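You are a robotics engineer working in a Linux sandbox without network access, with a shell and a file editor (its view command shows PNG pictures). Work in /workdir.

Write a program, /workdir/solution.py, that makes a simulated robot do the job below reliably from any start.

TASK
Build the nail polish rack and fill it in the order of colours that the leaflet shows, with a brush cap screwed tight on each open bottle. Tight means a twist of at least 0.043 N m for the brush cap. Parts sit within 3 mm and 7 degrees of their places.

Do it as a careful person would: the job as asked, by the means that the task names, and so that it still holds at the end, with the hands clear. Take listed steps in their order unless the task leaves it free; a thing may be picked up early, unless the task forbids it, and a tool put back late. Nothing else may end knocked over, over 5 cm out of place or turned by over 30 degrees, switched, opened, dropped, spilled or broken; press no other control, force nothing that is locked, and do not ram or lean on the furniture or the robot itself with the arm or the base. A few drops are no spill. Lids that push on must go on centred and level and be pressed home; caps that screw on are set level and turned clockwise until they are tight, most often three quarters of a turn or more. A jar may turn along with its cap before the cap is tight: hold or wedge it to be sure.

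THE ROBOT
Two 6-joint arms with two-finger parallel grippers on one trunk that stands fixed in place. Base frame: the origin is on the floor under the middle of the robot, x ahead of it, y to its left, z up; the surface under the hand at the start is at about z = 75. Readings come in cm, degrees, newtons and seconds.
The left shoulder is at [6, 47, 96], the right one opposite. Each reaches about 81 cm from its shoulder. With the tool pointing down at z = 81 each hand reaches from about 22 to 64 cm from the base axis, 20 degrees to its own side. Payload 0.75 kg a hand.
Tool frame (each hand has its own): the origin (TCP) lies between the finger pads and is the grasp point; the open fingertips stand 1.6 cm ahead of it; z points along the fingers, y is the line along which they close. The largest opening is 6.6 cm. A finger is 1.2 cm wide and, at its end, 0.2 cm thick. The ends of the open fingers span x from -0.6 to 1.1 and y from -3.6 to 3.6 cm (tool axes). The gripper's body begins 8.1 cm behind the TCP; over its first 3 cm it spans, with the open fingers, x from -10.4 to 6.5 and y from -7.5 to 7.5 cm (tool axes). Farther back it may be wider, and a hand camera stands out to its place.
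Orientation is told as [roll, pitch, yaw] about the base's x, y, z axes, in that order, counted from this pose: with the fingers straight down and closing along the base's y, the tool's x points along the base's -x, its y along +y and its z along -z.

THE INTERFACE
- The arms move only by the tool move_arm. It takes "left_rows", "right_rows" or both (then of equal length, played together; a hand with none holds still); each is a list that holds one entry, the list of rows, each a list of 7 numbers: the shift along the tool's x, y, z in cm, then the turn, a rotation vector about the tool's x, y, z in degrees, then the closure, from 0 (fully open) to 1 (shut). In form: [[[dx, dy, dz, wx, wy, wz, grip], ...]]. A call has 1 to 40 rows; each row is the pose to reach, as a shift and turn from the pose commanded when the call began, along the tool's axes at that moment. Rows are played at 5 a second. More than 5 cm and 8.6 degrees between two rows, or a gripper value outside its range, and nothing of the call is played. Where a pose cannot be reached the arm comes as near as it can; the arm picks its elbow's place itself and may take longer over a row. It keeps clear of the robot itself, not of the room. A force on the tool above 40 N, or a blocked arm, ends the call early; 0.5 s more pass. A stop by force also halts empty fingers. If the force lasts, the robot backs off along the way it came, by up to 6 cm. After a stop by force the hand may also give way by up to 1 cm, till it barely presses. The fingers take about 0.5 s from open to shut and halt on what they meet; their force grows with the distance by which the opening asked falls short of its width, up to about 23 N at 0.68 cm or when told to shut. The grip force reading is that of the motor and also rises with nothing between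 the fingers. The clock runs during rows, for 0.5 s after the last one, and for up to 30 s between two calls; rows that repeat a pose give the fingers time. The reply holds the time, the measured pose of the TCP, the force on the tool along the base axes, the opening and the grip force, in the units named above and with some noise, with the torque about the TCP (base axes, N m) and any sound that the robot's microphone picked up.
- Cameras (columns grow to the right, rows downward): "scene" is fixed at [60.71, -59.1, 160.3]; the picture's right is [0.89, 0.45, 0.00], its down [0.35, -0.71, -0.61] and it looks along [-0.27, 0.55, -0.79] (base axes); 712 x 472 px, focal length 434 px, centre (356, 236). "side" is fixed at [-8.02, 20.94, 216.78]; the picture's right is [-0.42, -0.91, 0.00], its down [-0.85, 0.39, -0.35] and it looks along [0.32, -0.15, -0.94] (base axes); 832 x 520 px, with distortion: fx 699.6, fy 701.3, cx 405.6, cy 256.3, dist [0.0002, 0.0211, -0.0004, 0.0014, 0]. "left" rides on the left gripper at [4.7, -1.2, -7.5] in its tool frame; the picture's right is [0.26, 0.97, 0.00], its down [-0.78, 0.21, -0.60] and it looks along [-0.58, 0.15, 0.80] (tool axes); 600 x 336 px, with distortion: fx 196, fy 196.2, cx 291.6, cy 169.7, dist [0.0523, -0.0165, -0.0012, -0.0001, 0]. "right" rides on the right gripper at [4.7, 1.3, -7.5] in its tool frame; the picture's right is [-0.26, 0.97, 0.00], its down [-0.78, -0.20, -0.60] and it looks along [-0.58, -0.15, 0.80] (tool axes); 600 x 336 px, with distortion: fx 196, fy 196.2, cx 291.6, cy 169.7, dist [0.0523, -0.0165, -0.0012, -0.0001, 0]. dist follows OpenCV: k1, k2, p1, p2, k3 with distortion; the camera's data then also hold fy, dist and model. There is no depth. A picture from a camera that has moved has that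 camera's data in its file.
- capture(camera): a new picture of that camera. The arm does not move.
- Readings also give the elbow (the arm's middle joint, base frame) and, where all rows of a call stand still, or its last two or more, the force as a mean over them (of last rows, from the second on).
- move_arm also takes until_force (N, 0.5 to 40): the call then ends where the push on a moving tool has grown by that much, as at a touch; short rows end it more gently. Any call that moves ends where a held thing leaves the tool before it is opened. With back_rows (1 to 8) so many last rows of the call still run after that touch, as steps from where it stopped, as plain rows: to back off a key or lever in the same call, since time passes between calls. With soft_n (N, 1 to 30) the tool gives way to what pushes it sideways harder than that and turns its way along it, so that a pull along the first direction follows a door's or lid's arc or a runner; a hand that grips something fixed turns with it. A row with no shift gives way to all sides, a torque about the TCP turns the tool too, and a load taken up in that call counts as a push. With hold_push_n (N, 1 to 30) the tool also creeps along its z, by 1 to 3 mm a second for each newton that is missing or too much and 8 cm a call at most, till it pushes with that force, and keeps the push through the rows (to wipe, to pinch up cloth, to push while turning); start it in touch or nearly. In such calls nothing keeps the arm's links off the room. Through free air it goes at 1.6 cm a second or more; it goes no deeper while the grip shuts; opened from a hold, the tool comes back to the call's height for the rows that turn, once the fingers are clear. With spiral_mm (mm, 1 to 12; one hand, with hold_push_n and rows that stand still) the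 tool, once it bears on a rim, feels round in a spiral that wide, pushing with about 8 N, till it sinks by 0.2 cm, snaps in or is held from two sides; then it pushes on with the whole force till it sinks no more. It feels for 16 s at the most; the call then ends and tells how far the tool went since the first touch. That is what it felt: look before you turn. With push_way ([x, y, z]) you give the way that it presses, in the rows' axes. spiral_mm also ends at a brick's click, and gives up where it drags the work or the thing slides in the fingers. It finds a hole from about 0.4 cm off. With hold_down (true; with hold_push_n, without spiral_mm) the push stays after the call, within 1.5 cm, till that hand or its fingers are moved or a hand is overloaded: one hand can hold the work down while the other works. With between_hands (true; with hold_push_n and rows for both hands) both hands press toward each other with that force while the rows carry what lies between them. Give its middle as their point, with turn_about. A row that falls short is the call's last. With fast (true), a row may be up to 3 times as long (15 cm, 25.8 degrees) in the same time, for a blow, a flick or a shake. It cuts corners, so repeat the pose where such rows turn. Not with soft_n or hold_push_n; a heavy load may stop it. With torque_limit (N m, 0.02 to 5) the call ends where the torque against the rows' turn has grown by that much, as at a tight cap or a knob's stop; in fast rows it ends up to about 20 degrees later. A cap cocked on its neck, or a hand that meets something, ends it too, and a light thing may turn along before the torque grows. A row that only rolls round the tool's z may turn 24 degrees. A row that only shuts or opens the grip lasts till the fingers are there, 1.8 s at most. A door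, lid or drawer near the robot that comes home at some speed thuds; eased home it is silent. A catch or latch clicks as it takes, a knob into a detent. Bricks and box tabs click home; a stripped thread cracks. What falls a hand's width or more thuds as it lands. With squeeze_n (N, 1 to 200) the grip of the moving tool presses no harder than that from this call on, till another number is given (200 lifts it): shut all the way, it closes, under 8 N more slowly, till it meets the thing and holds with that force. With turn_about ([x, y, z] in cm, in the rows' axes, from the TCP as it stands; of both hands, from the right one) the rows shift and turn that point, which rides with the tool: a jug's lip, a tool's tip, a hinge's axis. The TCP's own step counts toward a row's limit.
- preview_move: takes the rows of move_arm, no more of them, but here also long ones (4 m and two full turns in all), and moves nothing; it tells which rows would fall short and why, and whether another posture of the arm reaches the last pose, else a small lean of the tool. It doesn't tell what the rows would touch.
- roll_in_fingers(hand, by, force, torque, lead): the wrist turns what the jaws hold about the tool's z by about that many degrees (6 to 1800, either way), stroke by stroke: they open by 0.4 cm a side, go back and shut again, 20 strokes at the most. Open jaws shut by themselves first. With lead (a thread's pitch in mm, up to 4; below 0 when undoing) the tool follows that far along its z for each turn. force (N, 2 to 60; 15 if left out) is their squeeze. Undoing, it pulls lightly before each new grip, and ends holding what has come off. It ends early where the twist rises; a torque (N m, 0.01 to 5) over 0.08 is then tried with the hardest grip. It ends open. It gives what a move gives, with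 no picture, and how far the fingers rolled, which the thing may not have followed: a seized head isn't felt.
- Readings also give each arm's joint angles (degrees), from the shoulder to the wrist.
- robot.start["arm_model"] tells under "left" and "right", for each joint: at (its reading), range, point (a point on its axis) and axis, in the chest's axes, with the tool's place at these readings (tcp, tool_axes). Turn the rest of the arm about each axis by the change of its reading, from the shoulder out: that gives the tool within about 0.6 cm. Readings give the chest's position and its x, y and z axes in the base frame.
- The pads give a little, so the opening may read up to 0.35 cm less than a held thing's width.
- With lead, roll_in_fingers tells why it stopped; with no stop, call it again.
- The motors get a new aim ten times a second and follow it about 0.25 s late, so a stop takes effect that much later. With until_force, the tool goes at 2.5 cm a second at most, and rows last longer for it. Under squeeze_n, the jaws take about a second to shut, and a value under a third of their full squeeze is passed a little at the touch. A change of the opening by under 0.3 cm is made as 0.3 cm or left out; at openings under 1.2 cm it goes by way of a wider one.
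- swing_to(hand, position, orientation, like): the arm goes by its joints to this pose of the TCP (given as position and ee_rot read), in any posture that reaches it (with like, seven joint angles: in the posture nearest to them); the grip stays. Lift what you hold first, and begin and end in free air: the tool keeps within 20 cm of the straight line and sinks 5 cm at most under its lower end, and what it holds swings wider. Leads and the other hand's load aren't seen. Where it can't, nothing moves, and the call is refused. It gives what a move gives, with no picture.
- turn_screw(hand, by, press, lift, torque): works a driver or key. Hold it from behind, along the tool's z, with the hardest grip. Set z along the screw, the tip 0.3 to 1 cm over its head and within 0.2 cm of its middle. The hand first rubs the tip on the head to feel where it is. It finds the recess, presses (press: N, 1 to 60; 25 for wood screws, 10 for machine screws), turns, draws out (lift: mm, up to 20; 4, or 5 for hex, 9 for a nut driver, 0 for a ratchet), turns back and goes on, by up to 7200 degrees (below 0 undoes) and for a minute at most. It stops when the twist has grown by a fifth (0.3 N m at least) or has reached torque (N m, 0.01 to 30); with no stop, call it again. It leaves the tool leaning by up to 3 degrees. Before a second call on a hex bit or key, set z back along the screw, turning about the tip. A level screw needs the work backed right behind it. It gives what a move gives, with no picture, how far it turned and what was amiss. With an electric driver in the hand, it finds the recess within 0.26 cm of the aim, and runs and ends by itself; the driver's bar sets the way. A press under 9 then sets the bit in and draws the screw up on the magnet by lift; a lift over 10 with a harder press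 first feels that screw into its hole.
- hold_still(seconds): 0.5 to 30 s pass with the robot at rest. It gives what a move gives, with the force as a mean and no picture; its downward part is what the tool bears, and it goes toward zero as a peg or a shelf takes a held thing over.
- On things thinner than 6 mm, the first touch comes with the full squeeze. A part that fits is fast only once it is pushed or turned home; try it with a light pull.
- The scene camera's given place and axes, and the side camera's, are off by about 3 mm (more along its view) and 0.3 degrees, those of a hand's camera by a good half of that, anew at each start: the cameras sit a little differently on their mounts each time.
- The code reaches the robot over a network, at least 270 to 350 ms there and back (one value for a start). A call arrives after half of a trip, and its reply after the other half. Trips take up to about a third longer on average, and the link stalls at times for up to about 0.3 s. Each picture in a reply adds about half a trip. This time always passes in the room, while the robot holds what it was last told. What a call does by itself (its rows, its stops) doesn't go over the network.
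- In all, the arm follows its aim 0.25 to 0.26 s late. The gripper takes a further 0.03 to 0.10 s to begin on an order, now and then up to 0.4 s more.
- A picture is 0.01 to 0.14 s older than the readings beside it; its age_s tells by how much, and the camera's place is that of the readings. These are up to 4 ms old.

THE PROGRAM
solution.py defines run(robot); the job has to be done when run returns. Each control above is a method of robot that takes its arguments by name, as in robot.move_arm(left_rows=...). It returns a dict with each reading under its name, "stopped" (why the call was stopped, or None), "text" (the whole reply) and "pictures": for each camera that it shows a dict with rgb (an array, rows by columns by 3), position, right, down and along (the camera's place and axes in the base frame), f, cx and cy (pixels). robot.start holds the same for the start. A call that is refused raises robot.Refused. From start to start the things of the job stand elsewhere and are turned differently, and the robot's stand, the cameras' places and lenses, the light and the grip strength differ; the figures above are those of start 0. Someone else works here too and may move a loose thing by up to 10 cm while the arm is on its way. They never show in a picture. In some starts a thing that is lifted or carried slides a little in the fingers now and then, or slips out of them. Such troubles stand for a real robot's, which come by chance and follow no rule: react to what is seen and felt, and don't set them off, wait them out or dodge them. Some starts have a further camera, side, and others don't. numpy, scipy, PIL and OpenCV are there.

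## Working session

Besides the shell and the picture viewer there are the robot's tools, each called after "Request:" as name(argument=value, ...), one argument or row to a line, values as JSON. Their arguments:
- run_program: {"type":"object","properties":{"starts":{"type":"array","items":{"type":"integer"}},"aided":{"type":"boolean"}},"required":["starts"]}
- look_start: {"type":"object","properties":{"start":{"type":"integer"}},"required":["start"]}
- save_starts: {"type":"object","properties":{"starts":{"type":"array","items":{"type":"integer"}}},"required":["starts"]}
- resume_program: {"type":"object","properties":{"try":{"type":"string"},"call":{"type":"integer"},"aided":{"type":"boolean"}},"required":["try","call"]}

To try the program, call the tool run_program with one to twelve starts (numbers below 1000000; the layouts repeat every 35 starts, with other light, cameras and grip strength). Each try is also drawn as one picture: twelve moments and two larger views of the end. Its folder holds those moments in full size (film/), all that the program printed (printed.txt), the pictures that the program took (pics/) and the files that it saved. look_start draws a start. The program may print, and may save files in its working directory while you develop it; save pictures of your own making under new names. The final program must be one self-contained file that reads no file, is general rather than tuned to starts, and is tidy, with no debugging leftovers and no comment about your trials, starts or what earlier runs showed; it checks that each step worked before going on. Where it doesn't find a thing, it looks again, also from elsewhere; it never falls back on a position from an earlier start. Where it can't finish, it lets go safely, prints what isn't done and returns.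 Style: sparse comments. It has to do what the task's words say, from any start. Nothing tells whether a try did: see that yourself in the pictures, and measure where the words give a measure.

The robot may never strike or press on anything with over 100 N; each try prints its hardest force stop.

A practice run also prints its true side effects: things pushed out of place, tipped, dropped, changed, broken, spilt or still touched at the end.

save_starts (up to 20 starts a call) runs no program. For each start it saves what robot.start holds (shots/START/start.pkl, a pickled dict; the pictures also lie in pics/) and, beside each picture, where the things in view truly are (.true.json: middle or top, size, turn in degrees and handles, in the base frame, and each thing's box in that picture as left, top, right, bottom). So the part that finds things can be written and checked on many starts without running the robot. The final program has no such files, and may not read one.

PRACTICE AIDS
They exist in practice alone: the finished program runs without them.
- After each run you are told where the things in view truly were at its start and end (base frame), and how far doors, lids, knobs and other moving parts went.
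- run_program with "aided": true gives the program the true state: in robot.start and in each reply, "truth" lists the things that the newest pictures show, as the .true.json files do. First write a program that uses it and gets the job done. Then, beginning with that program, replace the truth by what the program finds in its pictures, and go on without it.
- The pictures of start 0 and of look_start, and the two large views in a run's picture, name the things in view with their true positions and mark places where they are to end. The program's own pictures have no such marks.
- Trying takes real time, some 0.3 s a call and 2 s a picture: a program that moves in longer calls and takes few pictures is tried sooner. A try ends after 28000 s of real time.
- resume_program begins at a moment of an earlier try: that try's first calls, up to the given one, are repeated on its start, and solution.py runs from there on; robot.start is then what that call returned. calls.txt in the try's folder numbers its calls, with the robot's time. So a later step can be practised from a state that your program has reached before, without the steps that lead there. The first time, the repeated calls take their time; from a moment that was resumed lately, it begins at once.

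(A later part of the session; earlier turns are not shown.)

```bash
cd /workdir; cat parts/e_vision.py parts/d_filter.py
```

```text
# ---------------------------------------------------------------- pictures and edges

class View:
    """A picture with its camera. The place of a hand's camera follows from the filter."""

    def __init__(self, picture, arm=None):
        self.rgb = np.ascontiguousarray(picture['rgb'][..., :3], np.uint8)
        self.height, self.width = self.rgb.shape[:2]
        self.focal = np.array([picture['f'], picture.get('fy', picture['f'])])
        self.centre = np.array([picture['cx'], picture['cy']]) - 0.5
        self.lens = np.array(picture.get('dist', np.zeros(5)), float)
        self.given = pose(frame(picture['along'], picture['right']), picture['position'])
        self.arm, self.cache = arm, {}
        self.clear = np.ones((self.height, self.width), bool)
        if arm:
            self.stance, self.opening = arm.stance, arm.width
            self.mask_fingers()

    def mask_fingers(self):
        covered = np.zeros((self.height, self.width), np.uint8)
        eye = inv(self.arm.eye @ twist(self.arm.known.x[self.arm.eye_part]))
        for front, back in zip(FINGER, FINGER[1:]):
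            corners = np.array([(c[i], c[j], c[0]) for c in (front, back) for i in (1, 2) for j in (3, 4)])
            for half in np.split(both_fingers(corners, self.opening), 2):
                hull = cv2.convexHull(np.round(self.pixels(apply(eye, half))).astype(np.int32))
                cv2.fillConvexPoly(covered, hull, 1)
        self.clear = cv2.dilate(covered, np.ones((5, 5), np.uint8)) == 0

    def unmasked(self):
        twin = copy.copy(self)
        twin.clear, twin.cache = np.ones_like(self.clear), {}
        return twin

    @property
    def T(self):
        if self.arm is None:
            return self.given
        return self.arm.pose_at(self.stance) @ self.arm.eye @ twist(self.arm.known.x[self.arm.eye_part])

    def jacobian(self):
        if self.arm is None:
            return 0
        return self.arm.jacobian(self.stance) + self.arm.known.own(self.arm.eye_part, self.T)

    def slack(self):
        """Spread of the camera's pose that the filter does not keep."""
        if self.arm is None:
            return np.array([0.3, 0.3, 0.5, 0.3, 0.3, 0.3])
        return np.repeat([0.018, 0.035], 3) if self.stance is self.arm.stance else WANDER

    def kept(self, name, make):
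        if name not in self.cache:
            self.cache[name] = make()
        return self.cache[name]

    @property
    def image(self):
        return self.kept('image', lambda: cv2.GaussianBlur(self.rgb.astype(np.float32), (0, 0), 0.6))

    @property
    def tones(self):
        return self.kept('tones', lambda: tone_cell(self.image / self.arm.white))

    def spots(self, points):
        """Rows and columns of points, their distances, and which of them show."""
        seen = apply(inv(self.T), points)
        uv, far = self.pixels(seen), np.sqrt(dots(seen, seen))
        u, v = (np.clip(uv[..., k] + 0.5, 0, size - 1).astype(int) for k, size in enumerate((self.width, self.height)))
        return (v, u), far, self.shows(uv) & (seen[..., 2] > 0.5 * far)

    def pixels(self, seen):
        z = np.maximum(seen[..., 2], 0.3)
        x, y = seen[..., 0] / z, seen[..., 1] / z
        k1, k2, p1, p2, k3 = self.lens
        r2 = np.minimum(x * x + y * y, 3.6)
        gain = 1 + r2 * (k1 + r2 * (k2 + r2 * k3))
        return np.stack([x * gain + 2 * p1 * x * y + p2 * (r2 + 2 * x * x),
                         y * gain + 2 * p2 * x * y + p1 * (r2 + 2 * y * y)], -1) * self.focal + self.centre

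    def project(self, points):
        return self.pixels(apply(inv(self.T), points))

    def sample(self, image, uv):
        flat_uv = uv.astype(np.float32).reshape(-1, uv.shape[-2], 2)
        found = cv2.remap(image, flat_uv, None, cv2.INTER_LINEAR, borderMode=cv2.BORDER_REPLICATE)
        return found.reshape(uv.shape[:-1] + image.shape[2:])

    def shows(self, uv):
        u, v = (np.clip(uv[..., k] + 0.5, 0, size - 1).astype(int) for k, size in enumerate((self.width, self.height)))
        return (u > 1) & (u < self.width - 2) & (v > 1) & (v < self.height - 2) & self.clear[v, u]

    def slopes(self):
        def make():
            light = cv2.GaussianBlur(np.log(self.rgb.mean(2, dtype=np.float32) + 15), (0, 0), 1.6)
            return np.dstack(np.gradient(light)[::-1]) * self.clear[..., None]
        return self.kept('slopes', make)


class Sight:
    """The edges of a shape that one view should show, with the shape at the pose seen (in the camera's axes)."""

    def __init__(self, view, edges, seen, blockers=None):
        self.view, self.seen = view, seen
        eye = inv(seen)[:3, 3]
        ray = unit(edges[:, :3] - eye)
        face, other = -dots(edges[:, 6:9], ray), -dots(edges[:, 9:12], ray)
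        outline = (face * other < 0) | (face == other)
        crease = ~outline & (face > 0.05) & (other > 0) & (edges[:, 13] != 0)
        out = unit(cross(edges[:, 3:6], ray))
        out *= np.sign(dots(out, edges[:, 9:12] + edges[:, 6:9] * np.where(outline, 1, -1)[:, None]))[:, None]
        points = edges[:, :3] + edges[:, 12:13] * out
        inside = apply(seen, points)
        uv = view.pixels(inside)
        stretch = np.linalg.norm(view.pixels(apply(seen, points + 0.1 * edges[:, 3:6])) - uv, axis=1)
        keep = (outline | crease) & (inside[:, 2] > 1.5) & view.shows(uv) & (np.abs(dots(edges[:, 3:6], ray)) < 0.97)
        keep &= np.hypot(inside[:, 0], inside[:, 1]) < 1.8 * inside[:, 2]
        if blockers is not None and keep.any():
            T = view.T @ seen
            keep[keep] = ~blockers.spoil(view.T[:3, 3], apply(T, points[keep]), edges[keep, 14] == DARKER)
        self.points, self.along, self.out = points[keep], edges[keep, 3:6], out[keep]
        self.sense = np.where(outline, edges[:, 14], edges[:, 13])[keep]
        self.paint = edges[keep, 15].astype(int)
        self.share = np.clip(stretch[keep], 0.15, 1)
        self.count = len(self.points)

    def lay(self, error):
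        """Pixels, outward normals and how a change of pose moves each point along its normal."""
        seen = self.seen @ twist(error)
        uv = self.view.pixels(apply(seen, self.points))
        along = unit(self.view.pixels(apply(seen, self.points + 0.02 * self.along)) - uv)
        normal = along[:, ::-1] * (1, -1)
        scale = dots(self.view.pixels(apply(seen, self.points + 0.02 * self.out)) - uv, normal) / 0.02
        J = np.abs(scale)[:, None] * np.hstack([self.out, cross(self.points, self.out) * RAD])
        return uv, normal * np.sign(scale)[:, None], J

    def scores(self, errors, most=70):
        """Rough fit of many guesses at once."""
        k = np.unique(np.linspace(0, self.count - 1, most).astype(int))
        normal = self.lay(np.zeros(6))[1][k]
        moved = self.points[k] + errors[:, None, :3] + cross(errors[:, None, 3:] * RAD, self.points[k])
        uv = self.view.pixels(apply(self.seen, moved))
        rise = dots(self.view.sample(self.view.slopes(), uv), normal)
        rise = np.where(self.sense[k] == EITHER, np.abs(rise), -rise * self.sense[k])
        return (np.clip(rise / 0.05, -0.3, 1) * self.view.shows(uv)).mean(1) * self.share.sum()

    def measure(self, error, reach, likeness=None):
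        """Offset (pixels) of the nearest fitting edge from each point, its weight, and the Jacobian."""
        view = self.view
        uv, normal, J = self.lay(error)
        steps = np.arange(-reach - 2, reach + 2.01, 0.5)
        line = uv[:, None] + steps[:, None] * normal[:, None]
        aside = (normal[:, ::-1] * (0.8, -0.8))[:, None]
        colours = (view.sample(view.image, line + aside) + view.sample(view.image, line - aside)) / 2
        change = colours[:, 3:-1] - colours[:, 1:-3]
        size = np.sqrt(dots(change, change))
        darker = -change.sum(2) * self.sense[:, None] > 0
        strength = size * (darker | (self.sense[:, None] == EITHER)) / (colours[:, 2:-2].sum(2) / 3 + 25)
        strength *= view.shows(line[:, 2:-2])
        if likeness and self.paint.any():
            like = likeness(colours / view.arm.white, self.paint)
            like = np.pad(like, ((0, 0), (2, 2)), 'edge')
            inner, outer = np.maximum(like[:, :-8], like[:, 2:-6]), np.minimum(like[:, 8:], like[:, 6:-2])
            drop = np.clip((inner - outer) * 2.5, 0.05, 1) * np.clip(inner * 2, 0.05, 1)
            strength = np.where(self.paint[:, None] > 0, np.minimum(strength * 2, 0.25) * drop, strength)
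        steps = steps[2:-2]
        peak = (size[:, 1:-1] >= size[:, :-2]) & (size[:, 1:-1] > size[:, 2:])
        merit = peak * np.minimum(strength[:, 1:-1], 0.2) * np.exp(-(steps[1:-1] / reach) ** 2)
        i, k = np.arange(self.count), merit.argmax(1) + 1
        a, b, c = size[i, k - 1], size[i, k], size[i, k + 1]
        offset = steps[k] + np.clip(0.25 * (a - c) / np.minimum(a - 2 * b + c, -1e-6), -0.25, 0.25)
        weight = (merit[i, k - 1] > 0) * np.clip((strength[i, k] - 0.02) / 0.06, 0, 1)
        close_up = np.maximum(np.linalg.norm(J[:, :3], axis=1) / 20, 1)
        return offset / close_up, weight * self.share, J / close_up[:, None]


class Match:
    """Fit of one shape to several views at once. prior is the covariance of its pose errors in all views."""

    def __init__(self, sights, prior, likeness=None):
        self.sights, self.prior, self.likeness = sights, prior, likeness
        self.stiff = np.linalg.inv(prior)
        self.total = sum(s.share.sum() for s in sights)
        self.blur = max(np.sqrt(dots(J @ prior[6 * i:6 * i + 6, 6 * i:6 * i + 6], J).mean())
                        for i, J in enumerate(s.lay(np.zeros(6))[2] for s in sights))
        self.error, self.information, self.support, self.merit = None, None, 0.0, -np.inf

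    def guesses(self, count=3):
        random = np.random.default_rng(1)
        root = np.linalg.cholesky(self.prior)
        tries = random.standard_normal((int(np.clip(12 * self.blur ** 2, 150, 1500)), len(root))) * 1.2
        for width in (0.45, 0.25, 0.12, 0):
            errors = tries @ root.T
            score = sum(s.scores(errors[:, 6 * i:6 * i + 6]) for i, s in enumerate(self.sights))
            best = tries[np.argsort(0.002 * self.total * dots(tries, tries) - score)[:10]]
            tries = np.vstack([best, np.repeat(best, 25, 0) + width * random.standard_normal((250, len(root)))])
        picked = []
        for guess in best:
            if all(norm(guess - other) > 0.6 for other in picked):
                picked.append(guess)
        return [root @ guess for guess in picked[:count]]

    def refine(self, error, reaches):
        size = len(error)
        for reach in reaches:
            found = [s.measure(error[6 * i:6 * i + 6], reach, self.likeness) for i, s in enumerate(self.sights)]
            step, information, pull = np.zeros(size), np.zeros((size, size)), np.zeros(size)
            for scale in np.geomspace(reach * 0.7, max(0.6, reach * 0.25), 3):
                for i, (offset, weight, J) in enumerate(found):
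                    k = slice(6 * i, 6 * i + 6)
                    w = weight / (1 + ((offset - J @ step[k]) / scale) ** 2) ** 2 / 0.5 ** 2
                    information[k, k], pull[k] = J.T @ (w[:, None] * J), J.T @ (w * offset)
                step = np.linalg.solve(information + self.stiff, pull - self.stiff @ error)
            error = error + step
        hits = [np.minimum(2 * weight, s.share) * (np.abs(offset - J @ step[6 * i:6 * i + 6]) < 0.9)
                for i, (s, (offset, weight, J)) in enumerate(zip(self.sights, found))]
        support, surprise = np.concatenate(hits).sum() / self.total, error @ self.stiff @ error
        merit = support - 0.002 * surprise
        if merit > self.merit:
            self.error, self.information, self.merit = error, information, merit
            self.hits, self.support, self.surprise = hits, support, surprise

    def brush(self):
        """Of the edges without paint, how many more are found than missed."""
        return sum((2 * hits - s.share)[s.paint == 0].sum() for s, hits in zip(self.sights, self.hits))

    def run(self):
        self.refine(np.zeros(len(self.prior)), (np.clip(round(2 * self.blur), 3, 7), 3, 2))
        if self.blur > 2.2 and self.merit < 0.9:
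            for guess in self.guesses():
                self.refine(guess, (4, 3, 2))
        return self


def fit(known, frame_of, edges, views, blockers=None, likeness=None, floor=(0.008, 0.08)):
    """Match the edges of something with a pose and a Jacobian; None where too little of it is in view."""
    T, J = frame_of.T, frame_of.jacobian()
    sights = [Sight(v, edges, inv(v.T) @ T, blockers and blockers(v, frame_of)) for v in views]
    sights = [s for s in sights if s.count >= 8]
    if not sights:
        return None
    B = np.vstack([adjoint(inv(T)) @ (J - s.view.jacobian()) for s in sights])
    prior = B @ known.P @ B.T
    for i, s in enumerate(sights):
        A = adjoint(inv(s.seen)) * s.view.slack()
        prior[6 * i:6 * i + 6, 6 * i:6 * i + 6] += A @ A.T + np.diag(np.repeat(floor, 3) ** 2)
    match = Match(sights, prior, likeness).run()
    match.B, match.frame_of = B, frame_of
    return match


def believe(known, match):
    """Take a match into the filter."""
    gain = known.P @ match.B.T @ match.stiff
    wanted = [s.seen @ twist(e) for s, e in zip(match.sights, match.error.reshape(-1, 6))]
    known.x += gain @ match.error
    if np.abs(match.error).max() > 1:
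        left = np.concatenate([untwist(inv(match.frame_of.T) @ s.view.T @ w) for s, w in zip(match.sights, wanted)])
        known.x += gain @ (left - match.error + match.B @ gain @ match.error)
    known.P -= gain @ (match.prior - np.linalg.inv(match.information + match.stiff)) @ gain.T
    known.P[:] = (known.P + known.P.T) / 2


# ---------------------------------------------------------------- what is known, and how well

class Filter:
    """One Kalman filter over the errors of the arms, the cameras and the poses of all things."""

    SIZE = 260

    def __init__(self):
        self.x = np.zeros(self.SIZE)
        self.P = np.zeros((self.SIZE, self.SIZE))
        self.used = 0

    def block(self, spread):
        part = slice(self.used, self.used + len(spread))
        self.used = part.stop
        self.restart(part, np.diag(np.square(spread)))
        return part

    def restart(self, part, covariance):
        self.x[part] = self.P[part] = self.P[:, part] = 0
        self.P[part, part] = covariance

    def fade(self, part, keep, spread):
        self.x[part] *= keep
        self.P[part] *= keep
        self.P[:, part] *= keep
        self.P[part, part] += np.diag(np.square(spread)) * (1 - keep ** 2)

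    def own(self, part, T):
        """How a frame at T moves in the world with its six errors."""
        J = np.zeros((6, self.SIZE))
        J[:, part] = adjoint(T)
        return J


def spread_about(T, axes, spread):
    """Covariance of the pose T in its own frame, from spreads along and about other axes."""
    A = adjoint(pose(T[:3, :3].T @ axes))
    return A @ np.diag(np.square(spread)) @ A.T


NOWHERE, ROUGHLY = shift(0, 0, -100), (0.2, 0.2, 0.2, 7, 7, 7)


class Thing:
    """A rigid thing. It lies in the world, or rides on a holder: a hand or another thing."""

    def __init__(self, known, kind, shape, T, spread, colour=None):
        self.known, self.kind, self.shape, self.colour = known, kind, shape, colour
        self.part = known.block(np.ones(6))
        self.holder, self.anchor = None, T
        self.place, self.last_seen, self.identified, self.mirages = None, None, kind != 'bottle', []
        self.turned, self.tight = 0.0, True
        self.least_support = {'tier': 0.68, 'side': 0.4}.get(kind, 0.5)
        self.put(T, spread)

    def __str__(self):
        return f'{self.colour} {self.kind}' if self.colour else self.kind

    def likeness(self, shares, paint):
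        return 0.5 + 0.5 * verdicts(self.colour)[paint[:, None], tone_cell(shares)]

    @property
    def local(self):
        return self.anchor @ twist(self.known.x[self.part])

    @property
    def T(self):
        return self.local if self.holder is None else self.holder.T @ self.local

    @property
    def at(self):
        return self.T[:3, 3]

    @property
    def middle(self):
        return apply(self.T, self.shape.solids[0, :3])

    @property
    def missing(self):
        return self.at[2] < 0

    def vanish(self):
        if not self.missing:
            self.last_seen = self.middle
        self.put(NOWHERE, ROUGHLY)

    def jacobian(self):
        J = self.known.own(self.part, self.T)
        return J if self.holder is None else J + self.holder.jacobian()

    def put(self, T, spread, holder=None):
        """Start anew from the pose T; it and its spread are told in the holder's axes."""
        self.holder, self.anchor = holder, T
        self.known.restart(self.part, spread_about(T, np.eye(3), spread))

    def doubt(self, spread):
        self.known.P[self.part, self.part] += spread_about(self.local, np.eye(3), spread)

    def reframe(self, T):
        """Move the thing by T in its own frame and keep what is known of the pose."""
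        known, A = self.known, adjoint(inv(T))
        self.anchor = self.local @ T
        known.x[self.part] = 0
        known.P[self.part] = A @ known.P[self.part]
        known.P[:, self.part] = known.P[:, self.part] @ A.T

    def hand_over(self, holder):
        """Change the holder and keep what is known of the pose."""
        known, T = self.known, self.T
        B = adjoint(inv(T)) @ (self.jacobian() - (0 if holder is None else holder.jacobian()))
        known.P[self.part] = B @ known.P
        known.P[:, self.part] = known.P @ B.T
        known.x[self.part] = 0
        self.holder, self.anchor = holder, T if holder is None else inv(holder.T) @ T

    def spread_from(self, other, point):
        """How unsure a point of this thing is, as seen from another frame."""
        B = adjoint(inv(self.T @ shift(point))) @ (self.jacobian() - other.jacobian())
        return np.sqrt(np.maximum(np.diag(B @ self.known.P @ B.T), 0))


class Solids:
    """Many solids in the world, to measure distances and to block rays."""

    def __init__(self, placed):
        placed = [(T, s) for T, s in placed if len(s)]
        self.R = np.concatenate([np.broadcast_to(T[:3, :3], (len(s), 3, 3)) for T, s in placed])
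        self.middle = np.vstack([apply(T, s[:, :3]) for T, s in placed])
        self.half = np.vstack([s[:, 3:6] for _, s in placed])
        self.corner = np.concatenate([s[:, 6] for _, s in placed])
        extent = (np.abs(self.R) * self.half[:, None]).sum(2)
        self.low, self.high = self.middle - extent, self.middle + extent

    def near(self, low, high):
        return np.flatnonzero(((self.low < high) & (self.high > low)).all(1))

    def distance(self, points, most=2.0):
        """Signed distance of each point from the nearest solid, counted up to most."""
        k = self.near(points.min(0) - most, points.max(0) + most)
        found = np.full(len(points), float(most))
        k_at, p_at = np.nonzero(((points > self.low[k, None] - most) & (points < self.high[k, None] + most)).all(2))
        if len(p_at):
            k = k[k_at]
            d = np.abs(np.einsum('ni,nij->nj', points[p_at] - self.middle[k], self.R[k])) - self.half[k]
            x, y = d[:, 0] + self.corner[k], d[:, 1] + self.corner[k]
            side = np.hypot(np.maximum(x, 0), np.maximum(y, 0)) + np.minimum(np.maximum(x, y), 0) - self.corner[k]
            d = np.hypot(np.maximum(side, 0), np.maximum(d[:, 2], 0)) + np.minimum(np.maximum(side, d[:, 2]), 0)
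            np.minimum.at(found, p_at, d)
        return found

    def hide(self, eye, points, spare=0.15):
        """Which points cannot be seen from the eye."""
        k = self.near(np.minimum(points.min(0), eye), np.maximum(points.max(0), eye))
        half = self.half[k] - 0.05 - 0.3 * self.corner[k, None] * (1, 1, 0)
        start = np.einsum('ki,kij->kj', eye - self.middle[k], self.R[k])
        outside = (np.abs(start) > half).any(1)
        k, half, start = k[outside], half[outside, None], start[outside, None]
        ray = points - eye
        step = 1 / (ray @ self.R[k] + 1e-9)
        a, b = (-half - start) * step, (half - start) * step
        enter, leave = np.minimum(a, b).max(2), np.maximum(a, b).min(2)
        return ((enter < leave) & (leave > 0) & (enter < 1 - spare / np.linalg.norm(ray, axis=1))).any(0)


class Scenery(Solids):
    """Solids that hide what is behind them. Against the dark ones, the outline of a dark thing is lost too."""

    def __init__(self, placed, dark):
        super().__init__(placed)
        self.dark = Solids(dark)

    def spoil(self, eye, points, dark):
        lost = self.hide(eye, points)
        if dark.any():
            ray = points[dark] - eye
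            to_table = (eye[2] - TABLE) / np.maximum(-ray[:, 2:], 1e-3)
            lost[dark] |= self.dark.hide(eye, eye + ray * np.minimum(to_table, 6))
        return lost
```

```bash
cd /workdir; ./lg 049_start81 'TROUBLE|LEG|END|REVERSED|screw|stop|STOP' | cut -c1-200 | tail -60
```

```text
LEG cap right 2.89 2.89 True w 1.70 tilts 46.61 42.79 [.23 2.9 .6 2.9 ] [45.47 -24.22 76.3 ] 91.61
END cap [-.07 -.1 -.22] .51 
TROUBLE the brown bottle has no cap where the fingers feel for it 1206
 REVERSED
TROUBLE the cap cannot be taken 1223
LEG cap left 5.82 5.82 True w 1.70 tilts 46.52 43.50 [-.14 2.9 .6 2.9 ] [35.24 7.84 83.23] 91.52
 #1236 stopped: stopped in row 7 (left hand): the force on the tool passed its limit at 40 N (the readings are from after the stop); the commanded pos
 #1238 stopped: stopped in row 6 (left hand): the force on the tool passed its limit at 40 N (the readings are from after the stop); the commanded pos
TROUBLE the cap is not between the fingers 1241
 REVERSED
 REVERSED
 REVERSED
 REVERSED
 REVERSED
TROUBLE the cap cannot be taken 1332
TROUBLE the cap cannot be taken 1341
LEG cap left 11.56 11.56 True w 1.70 tilts 57.19 44.79 [-.11 2.5 .6 2.9 ] [34.68 12.87 83.09] 73.30
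 REVERSED
TROUBLE the cap is not where it was 1350
 REVERSED
 REVERSED
TROUBLE the cap cannot be taken 1366
 REVERSED
 REVERSED
 REVERSED
 REVERSED
 REVERSED
 REVERSED
 REVERSED
 REVERSED
TROUBLE the cap is missing 1454
TROUBLE the cap cannot be taken 1469
TROUBLE the cap cannot be taken 1475
TROUBLE the cap cannot be taken 1482
LEG blue bottle left 1.54 1.54 True w 1.70 tilts 23.95 29.92 [.6 3.5 .6 2.9] [36.69 10.76 82.86] 53.93
TROUBLE the blue bottle cannot be made out in the fingers 1559
LEG blue bottle left .80 .80 True w 1.70 tilts .70 .08 [.6 3.5 .6 2.9] [55.5 19.54 76.69] .70
END blue bottle [-.01 -.05 -.08] 1.02 
LEG yellow bottle left .85 .85 True w 1.70 tilts 12.78 .09 [.6 3.5 .6 2.9] [41.31 11.07 80.09] 12.78
TROUBLE the yellow bottle has moved 1601
TROUBLE the cap cannot be taken 1605
LEG brown bottle left .68 .68 True w 2.70 tilts 17.85 .24 [.59 4.5 .52 3.9 ] [31.35 9.77 86.07] 17.85
TROUBLE the brown bottle has moved 1619
LEG brown bottle left 3.66 9.00 False w 2.70 tilts 39.26 37.50 [-.14 3.5 .39 3.9 ] [31.48 9.61 85.84] 88.38
END brown bottle [-.21 .27 .08] 3.62 
LEG brown bottle left 1.93 1.93 True w 2.70 tilts 52.97 37.53 [.33 3.9 .41 3.9 ] [44.21 40.76 77.03] 90.39
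END brown bottle [.07 -. -.11] 2.13 
== ck 1736 screwed t=4038 cpu=672
TROUBLE the cap cannot be taken 1736
TROUBLE the cap cannot be taken 1743
TROUBLE the cap cannot be taken 1750
TROUBLE the cap cannot be taken 1757
TROUBLE the cap cannot be taken 1764
TROUBLE the cap cannot be taken 1771
TROUBLE the cap cannot be taken 1783
TROUBLE the cap cannot be taken 1789
TROUBLE the cap cannot be taken 1796
TROUBLE the cap cannot be taken 1803
TROUBLE the cap cannot be taken 1810
TROUBLE the cap cannot be taken 1817
```

```bash
cd /workdir; ./lg 049_start81 'TROUBLE|LEG cap|END cap|REVERSED|screwed|stopped' | cut -c1-200 | head -60; cat lc lg; cat v/sh.py v/sn.py
```

```text
 REVERSED
 REVERSED
 REVERSED
LEG cap right 3.70 3.70 True w 1.70 tilts 31.23 59.29 [.29 3.5 .17 2.4 ] [32.53 -32.15 75.92] 91.23
 REVERSED
TROUBLE the cap is held the wrong way round 578
 REVERSED
TROUBLE the cap is held the wrong way round 589
LEG cap right 2.65 2.65 True w 1.70 tilts 43.41 44.62 [.25 2.9 .51 2.9 ] [45.27 -24.03 76.48] 88.41
TROUBLE the cap does not sit right 651
== ck 718 screwed t=1496 cpu=65
LEG cap right 5.69 5.69 True w 1.70 tilts 34.90 58.55 [-.06 2.5 .6 2.9 ] [47.72 -36.88 75.89] 91.82
 REVERSED
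TROUBLE the cap does not sit right 770
 REVERSED
 REVERSED
 REVERSED
 REVERSED
LEG cap left 8.07 8.07 True w 1.70 tilts 43.30 44.20 [.15 2.5 .6 2.9 ] [61.67 1.93 77.13] 49.55
TROUBLE the cap has moved 864
LEG cap left 7.50 7.50 True w 1.70 tilts 48.69 36.57 [-.06 2.5 .6 2.9 ] [61.57 2.78 75.98] 79.74
 #988 stopped: stopped in row 5 (left hand): the force on the tool passed its limit at 40 N (the readings are from after the stop); the commanded pose
TROUBLE the brown bottle does not take the cap 1009
LEG cap left 1.93 1.93 True w 1.70 tilts 49.75 29.50 [.37 3.5 .6 2.9 ] [59.68 20.58 76.06] 87.25
END cap [.27 .45 -.37] 2.10 
TROUBLE the brown bottle has no cap where the fingers feel for it 1083
 REVERSED
LEG cap right 6.31 6.31 ROUGH False w 5.88 tilts 36.00 35.90 [.02 6.6 .02 6.58] [67.94 -15.39 75.82] 89.62
END cap [.05 .29 -.16] 2.70 
LEG cap right 2.89 2.89 True w 1.70 tilts 46.61 42.79 [.23 2.9 .6 2.9 ] [45.47 -24.22 76.3 ] 91.61
END cap [-.07 -.1 -.22] .51 
TROUBLE the brown bottle has no cap where the fingers feel for it 1206
 REVERSED
TROUBLE the cap cannot be taken 1223
LEG cap left 5.82 5.82 True w 1.70 tilts 46.52 43.50 [-.14 2.9 .6 2.9 ] [35.24 7.84 83.23] 91.52
 #1236 stopped: stopped in row 7 (left hand): the force on the tool passed its limit at 40 N (the readings are from after the stop); the commanded pos
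 #1238 stopped: stopped in row 6 (left hand): the force on the tool passed its limit at 40 N (the readings are from after the stop); the commanded pos
TROUBLE the cap is not between the fingers 1241
 REVERSED
 REVERSED
 REVERSED
 REVERSED
 REVERSED
TROUBLE the cap cannot be taken 1332
TROUBLE the cap cannot be taken 1341
LEG cap left 11.56 11.56 True w 1.70 tilts 57.19 44.79 [-.11 2.5 .6 2.9 ] [34.68 12.87 83.09] 73.30
 REVERSED
TROUBLE the cap is not where it was 1350
 REVERSED
 REVERSED
TROUBLE the cap cannot be taken 1366
 REVERSED
 REVERSED
 REVERSED
 REVERSED
 REVERSED
 REVERSED
 REVERSED
 REVERSED
TROUBLE the cap is missing 1454
#!/bin/bash
# lc RUN fromline-regex [n] : compact log
L=$(ls -d /workdir/runs/$1*| head -1)/log.txt
n=$(grep -nE "$2" $L | head -1 | cut -d: -f1)
tail -n +$n $L | grep -vE "^ +(base|tray|tier|side) |${4:-^press|^near|^at grasp|torque grew}" | sed -E 's/np.float64\(([-0-9.]{1,5})[0-9]*\)/\1/g; s/  */ /g; s/\[ /[/g; s/([ [-])0\./\1./g; s/ cpu=[0-9]*//; s/ bottle//' | cut -c1-130 | head -${3:-100} | awk '/^ /{printf "|%s",$0; next}{printf "\n%s",$0}'; echo
#!/bin/bash
# lg RUN [grep pattern]
f=$(ls -d /workdir/runs/$1*| head -1)/log.txt
grep -E "${2:-.}" $f | sed -E 's/miss None //; s/ e \[[^]]*\]//; s/np.float64\(([-0-9.]{1,5})[0-9]*\)/\1/g; s/  */ /g; s/\[ /[/g; s/([ [-])0\./\1./g' | cut -c1-${3:-150}
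# ./py v/sh.py RUN from to [cols scale [x0 x1 y0 y1]]
from lib import *
S=shots_of(sys.argv[1]); a,b=int(sys.argv[2]),int(sys.argv[3]); cols=int(sys.argv[4]) if len(sys.argv)>4 else 3; k=float(sys.argv[5]) if len(sys.argv)>5 else .8
box=[int(x) for x in sys.argv[6:10]]
ims=[]
for n in sorted(S):
    if a<=n<=b:
        im=cv2.imread(S[n]); im=im[box[2]:box[3],box[0]:box[1]] if box else im
        im=np.uint8(255*(im/255.)**.7); im=cv2.resize(im,None,fx=k,fy=k,interpolation=cv2.INTER_AREA if k<1 else cv2.INTER_CUBIC); cv2.putText(im,'%d %s'%(n,os.path.basename(S[n]).split('_')[1][0]),(3,14),0,.5,(0,255,255),1); ims.append(im)
sheet(ims,cols); print(len(ims))
# ./py v/sn.py RUN:from:to:kind ...  -> montage of snaps
import cv2,numpy as np,sys,glob,os
ims=[]
for a in sys.argv[1:]:
    r,lo,hi,kind=a.split(':'); d=sorted(glob.glob('/workdir/runs/%s*'%r))[0]; seen=set()
    for f in sorted(glob.glob(d+'/snap/*_%s_*'%kind)):
        n=int(os.path.basename(f)[:4])
        if int(lo)<=n<=int(hi) and n not in seen:
            seen.add(n); i=cv2.imread(f); ims+=[cv2.resize(i[:,k:k+320],(240,240),interpolation=cv2.INTER_AREA) for k in range(0,i.shape[1],320)]
ims=ims[:28]; print(len(ims)); ims+=[0*ims[0]]*(-len(ims)%7)
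cv2.imwrite('/workdir/v/a.png',np.vstack([np.hstack(ims[k:k+7]) for k in range(0,len(ims),7)]))
```

View /workdir/runs/049_start81/film.png

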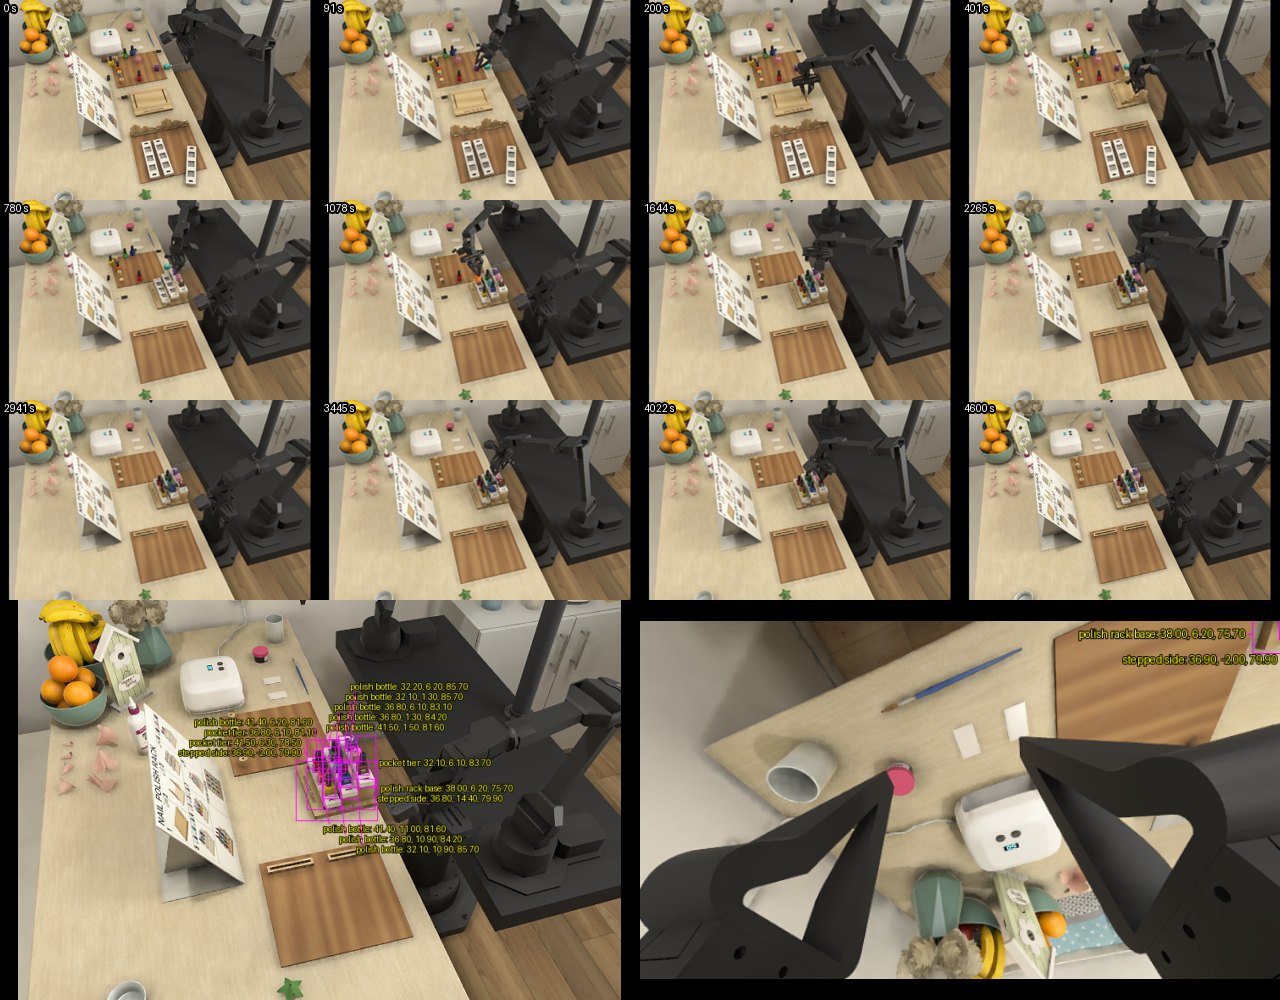

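```bash
cd /workdir; ./lc 049_start81 'LEG cap' 60 | cut -c1-900
```

```text
LEG cap right 3.70 3.70 True w 1.70 tilts 31.23 59.29 [.29 3.5 .17 2.4 ] [32.53 -32.15 75.92] 91.23
in hand [-.01 . .05 . .17 -. ] [.12 .03 .12 3.51 2.57 2.26] 1.63| teal b0.6 n38 s0.99 x5 | ends .65 3.63 .30 -12.00| cap b2.8 n28 s0.65 x1 | teal b0.4 n78 s0.88 x6 | ends .56 2.05 .51 -12.73| cap b0.7 n49 s0.56 x1 
hover [-.01 -.06 3.42] [.05 .03 .05 .41 .77 1.54]| teal b0.4 n32 s0.74 x1 | ends .42 .00 .40 -10.26| cap b0.7 n40 s0.42 x1 NO| ends .48 .00 .61 5.44| REVERSED| cap b5.7 n52 s0.61 x6 
TROUBLE the cap is held the wrong way round 578
== ck 578 trouble t=1196| ends .32 -11.69 .62 -.01| cap b0.8 n34 s0.32 x1 NO| ends .40 -10.96 .67 -3.70| cap b5.5 n34 s0.40 x4 NO| ends .44 -12.00 .51 -1.60| cap b0.9 n34 s0.44 x4 NO| ends .38 -12.00 .67 -3.77| cap b5.5 n34 s0.38 x2 NO
hover [.16 -.21 .89] [.06 .02 .06 .39 1.21 1.72]| ends .48 -11.91 .38 -2.49| cap b1.3 n34 s0.48 x10 NO| ends .43 -11.76 .73 5.96| REVERSED| cap b5.7 n27 s0.73 x2 
TROUBLE the cap is held the wrong way round 589
== ck 589 trouble t=1217| ends .48 1.93 .08 -11.66| cap b0.8 n30 s0.48 x9 NO| ends .71 .21 .34 -11.79| cap b5.8 n30 s0.71 x4 | ends .90 5.64 .28 -9.32| cap b0.8 n26 s0.90 x1 
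hover [-.22 .13 .75] [.07 .02 .11 .35 1.31 2.29]| ends .72 3.22 .31 -10.65| cap b1.2 n26 s0.72 x1 
sunk [-.04 .3 .14] .24 .15| ends .89 -3.55 .62 -4.00| cap b1.9 n68 s0.89 x8 | teal b0.8 n91 s0.87 x19 
LEG cap right 2.65 2.65 True w 1.70 tilts 43.41 44.62 [.25 2.9 .51 2.9 ] [45.27 -24.03 76.48] 88.41| ends .89 -3.56 .68 .00| cap b3.2 n63 s0.89 x0 | ends .85 -3.94 .43 -9.76| cap b1.3 n60 s0.85 x2 | ends .85 .00 .57 1.62
in hand [-.03 -. .02 -. -.25 -. ] [.12 .03 .12 2.97 2.57 2.94] 1.60| teal b0.4 n21 s0.33 x0 NO| ends .67 .00 .43 -6.13| cap b2.7 n12 s0.67 x5 | plain .55 .69| teal b0.5 n44 s0.55 x5 | ends .45 -2.94 .58 2.00| cap b1.1 n55 s0.45 x5 NO
```

```bash
cd /workdir; ./py v/sh.py 049_start81 560 600 3 0.8
```

```text
12
```

View /workdir/v/a.png

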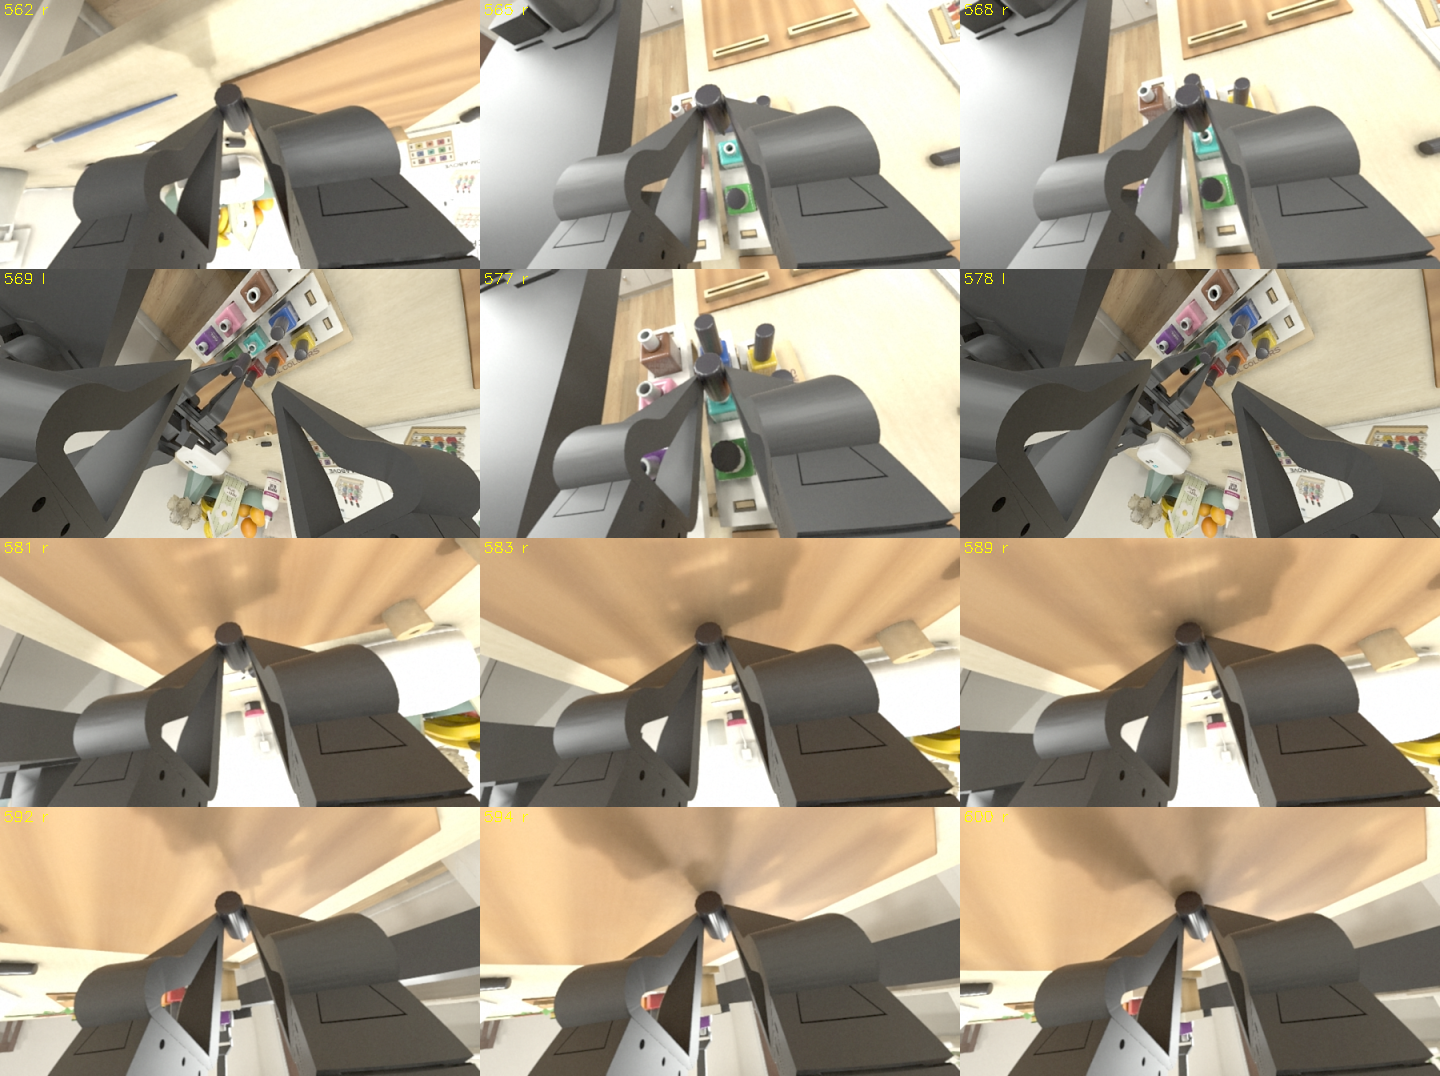

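```bash
cd /workdir; ./lc 049_start81 'LEG cap right 2.65' 175 | cut -c1-1000
```

```text
LEG cap right 2.65 2.65 True w 1.70 tilts 43.41 44.62 [.25 2.9 .51 2.9 ] [45.27 -24.03 76.48] 88.41| ends .89 -3.56 .68 .00| cap b3.2 n63 s0.89 x0 | ends .85 -3.94 .43 -9.76| cap b1.3 n60 s0.85 x2 | ends .85 .00 .57 1.62
in hand [-.03 -. .02 -. -.25 -. ] [.12 .03 .12 2.97 2.57 2.94] 1.60| teal b0.4 n21 s0.33 x0 NO| ends .67 .00 .43 -6.13| cap b2.7 n12 s0.67 x5 | plain .55 .69| teal b0.5 n44 s0.55 x5 | ends .45 -2.94 .58 2.00| cap b1.1 n55 s0.45 x5 NO| ends .85 12.00 .65 6.00| cap b10.2 n55 s0.85 x6 
hover [-.06 -.57 3.78] [.04 .06 .04 .77 .48 2.09]| teal b0.4 n21 s0.38 x3 NO| ends .36 .00 .39 -11.89| cap b0.9 n35 s0.36 x0 NO| ends .57 .00 .37 -14.16| cap b8.6 n35 s0.57 x1 NO
brush [-.02 -.05 .7 ] [-.02 -.04 .7 ]| teal b0.4 n15 s0.39 x0 NO| ends .62 .00 .43 -9.91| cap b1.8 n24 s0.62 x1 
sunk [-.05 -.03 .42] .86 .42| ends .13 .00 .21 -10.09| cap b1.7 n53 s0.13 x5 NO| ends .71 .00 .37 -11.99| cap b8.8 n53 s0.71 x9 
TROUBLE the cap does not sit right 651
== ck 651 trouble t=1342| teal b0.9 n66 s0.69 x10 | ends .37 -5.15 .29 2.00| cap b0.9 n73 s0.37 x19 NO| ends .79 -4.19 .72 8.00| cap b8.6 n73 s0.79 x10 
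idle [.04 .04 .04 .03 .02]
RACK FOLLOWED| teal b0.5 n21 s0.28 x0 NO
twister [-.04 -.03 .1 ] 4.22 F [3. -3. 4.] w 4.22
rolled -97.95 49.00 felt -.050 tq -.011 [-.03 -. -.13] [.09 .01 -.08] F [-5. 6. 4.] w 1.67
rolled -49.37 98.00 felt -.037 tq -.002 [-. -. -.18] [-.07 -. -.25] F [-2. 2. 6.] w 1.67
rolled -.89 147.00 felt -.063 tq -.034 [-.07 -.01 -.22] [.17 .01 -.29] F [-6. 8. 2.] w 1.67
rolled 47.80 196.00 felt -.025 tq -.001 [-.14 -.02 -.26] [.17 .03 -.36] F [3. -3. 8.] w 1.67
rolled 96.43 245.00 felt .012 tq .031 [-.11 .02 -.31] [-.07 -.08 -.5 ] F [3. -4. 7.] w 1.67
rolled 144.98 294.00 felt .020 tq .044 [-.07 -. -.35] [-.1 .04 -.58] F [8. -10. 14.] w 1.67
== ck 678 stroke t=1408| plain .59 .70| teal b0.4 n68 s0.59 x13 
twister [.02 -.05 -.09] 4.18 F [2. -3. 4.] w 4.18
rolled -97.23 343.00 felt .031 tq .060 [-.02 -.03 -.19] [.06 .06 -.22] F [-4. 5. 4.] w 1.71
rolled -48.24 392.00 felt -.032 tq -.002 [-.06 -.02 -.23] [.09 -.02 -.26] F [-6. 9. 2.] w 1.71
rolled .71 441.00 felt -.053 tq -.023 [-.07 . -.28] [.04 -.05 -.35] F [2. -1. 8.] w 1.71
rolled 49.66 490.00 felt -.056 tq -.032 [-.08 .03 -.32] [.02 -.06 -.4 ] F [8. -11. 13.] w 1.71
rolled 98.19 539.00 felt .001 tq .020 [-.08 .04 -.37] [.01 -.03 -.45] F [-1. 2. 8.] w 1.71
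rolled 146.00 586.81 felt -.028 tq -.008 [-.07 . -.41] [-.04 .09 -.48] F [-4. 4. 6.] w 1.71
== ck 695 stroke t=1450| teal b0.4 n68 s0.61 x2 
twister [.03 .01 .02] 4.22 F [2. -3. 4.] w 4.22
rolled -97.02 635.81 felt -.011 tq .008 [-.03 .02 -.16] [.08 -.05 -.16] F [-7. 7. 4.] w 1.63
rolled -79.17 653.81 felt -.015 tq -.001 [-.05 .06 -.18] [.05 -.09 -.17] F [-1. 4. 6.] w 1.63
rolled -61.53 671.81 felt .030 tq .039 [-.07 .08 -.19] [.04 -.05 -.21] F [5. -5. 9.] w 1.63
rolled -43.98 689.81 felt .027 tq .041 [-.09 .09 -.21] [.04 -.04 -.24] F [5. -6. 11.] w 1.63
rolled -26.36 707.81 felt -.015 tq .005 [-.1 .11 -.23] [.03 -.03 -.25] F [-1. 1. 7.] w 1.63
rolled -8.51 725.81 felt -.012 tq .002 [-.11 .11 -.24] [.02 -.02 -.26] F [8. -8. 11.] w 1.63
rolled 9.05 743.81 felt -.006 tq .002 [-.1 .1 -.26] [-.01 .04 -.29] F [4. -5. 8.] w 1.63
rolled 26.36 761.81 felt -.046 tq -.039 [-.1 .08 -.28] [-.02 .04 -.27] F [-1. . 7.] w 1.63
rolled 44.03 779.81 felt .039 tq .044 [-.1 .08 -.29] [-. -.01 -.31] F [-2. 4. 5.] w 1.63
rolled 61.31 797.81 felt .096 tq .102 [-.11 .09 -.31] [.03 -.01 -.33] F [4. -6. 11.] w 1.63
rolled 68.75 805.81 felt .065 tq .071 [-.12 .09 -.32] [.03 -.02 -.33] F [-2. 3. 8.] w 1.63
rolled 76.31 813.81 felt .086 tq .093 [-.14 .1 -.32] [.05 -.01 -.39] F [2. -2. 9.] w 1.63
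rolled 83.47 821.81 felt .168 tq .175 [-.17 .08 -.33] [.06 .04 -.42] F [10. -10. 12.] w 1.63
== ck 718 stroke t=1496
== ck 718 screwed t=1496
LEG cap right 5.69 5.69 True w 1.70 tilts 34.90 58.55 [-.06 2.5 .6 2.9 ] [47.72 -36.88 75.89] 91.82| ends .98 12.00 .62 -12.00| cap b2.3 n64 s0.98 x3 | ends .98 12.00 .57 -9.89| cap b1.2 n65 s0.98 x2 | ends .82 8.00 .50 -12.00| cap b2.3 n41 s0.82 x2 
in hand [-.21 -.05 .27 -.03 -.19 .51] [.05 .02 .03 .7 1.67 1.38] 1.67| ends .69 4.00 .49 -3.76| cap b0.7 n42 s0.69 x1 | brown b1.5 n92 s0.84 x14 | ends .59 3.40 .36 -9.37| cap b0.8 n77 s0.59 x3 
hover [-.39 -. 3.22] [.05 .03 .03 .43 .73 1.55]| brown b0.7 n85 s0.66 x15 | ends .61 .00 .45 .00| cap b0.7 n51 s0.61 x0 
brush [-.07 -.01 .73] [-.05 -.01 .73]| brown b0.7 n64 s0.73 x6 | ends .56 .00 .42 .00| cap b1.1 n50 s0.56 x0 
sunk [.08 .05 .29] 1.09 .29| ends .46 .00 .46 4.26| REVERSED| cap b2.5 n102 s0.46 x23 NO| ends .57 -2.41 .82 .00| cap b11.9 n102 s0.57 x11 NO
TROUBLE the cap does not sit right 770
== ck 770 trouble t=1599| brown b0.8 n60 s0.64 x4 | ends .37 .00 .33 .00| cap b1.9 n116 s0.37 x9 NO| ends .43 2.00 .57 .00| cap b8.6 n116 s0.43 x1 NO| ends .13 .00 .13 -6.00| pinned cap -.12 .17 .13| ends .11 .00 .18 -13.61| pinned cap .13 .35 .11| ends .35 .00 .46 -23.86| pinned cap .23 .46 .35| ends .25 -4.82 .17 -2.00| pinned cap .42 .39 .25| ends .43 .00 .46 6.57| REVERSED| pinned cap .42 .17 .46| ends .22 -4.88 .22 .00| pinned cap .42 .40 .22| ends .54 3.33 .62 .00| pinned cap .38 .26 .54| ends .35 15.49 .31 -3.00| pinned cap .38 .23 .35| ends .32 .00 .39 .00| pinned cap .38 .33 .32| ends .17 -4.00 .16 -2.80| pinned cap .38 .26 .17| ends .17 -10.12 .14 .00| pinned cap .38 .29 .17| ends .17 -11.90 .27 -2.24| pinned cap .38 .26 .17
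find cap False [. . -100.] .00| ends .13 .00 .09 -12.00| pinned cap -.02 .21 .13| ends .28 .00 .25 -25.40| pinned cap .10 .38 .28| ends .50 .00 .42 -54.00| pinned cap .29 .62 .50| ends .41 3.50 .42 31.12| REVERSED| pinned cap .39 .26 .42| ends .40 20.01 .46 2.25| pinned cap .39 .30 .40| ends .26 5.56 .13 .00| pinned cap .39 .29 .26| ends .23 -11.40 .19 .00| pinned cap .42 .31 .23| ends .28 -4.93 .21 .00| pinned cap .42 .38 .28| ends .30 -.86 .23 -9.53| pinned cap .42 .30 .30| ends .24 -2.50 .19 .00| pinned cap .38 .32 .24| ends .27 -2.01 .23 -3.44| pinned cap .38 .31 .27| ends .22 -8.71 .21 5.03| pinned cap .38 .26 .22
find cap False [. . -100.] .00| ends .12 .00 .12 -11.51| pinned cap .03 .26 .12| ends .13 .00 .14 -29.84| pinned cap .10 .29 .13| ends .47 .00 .35 -57.62| pinned cap .24 .56 .47| ends .30 -10.43 .34 .00| pinned cap .37 .29 .30| ends .27 -8.64 .22 .00| pinned cap .37 .31 .27| ends .22 9.00 .22 9.86| pinned cap .37 .26 .22| ends .23 3.46 .21 -16.37
```

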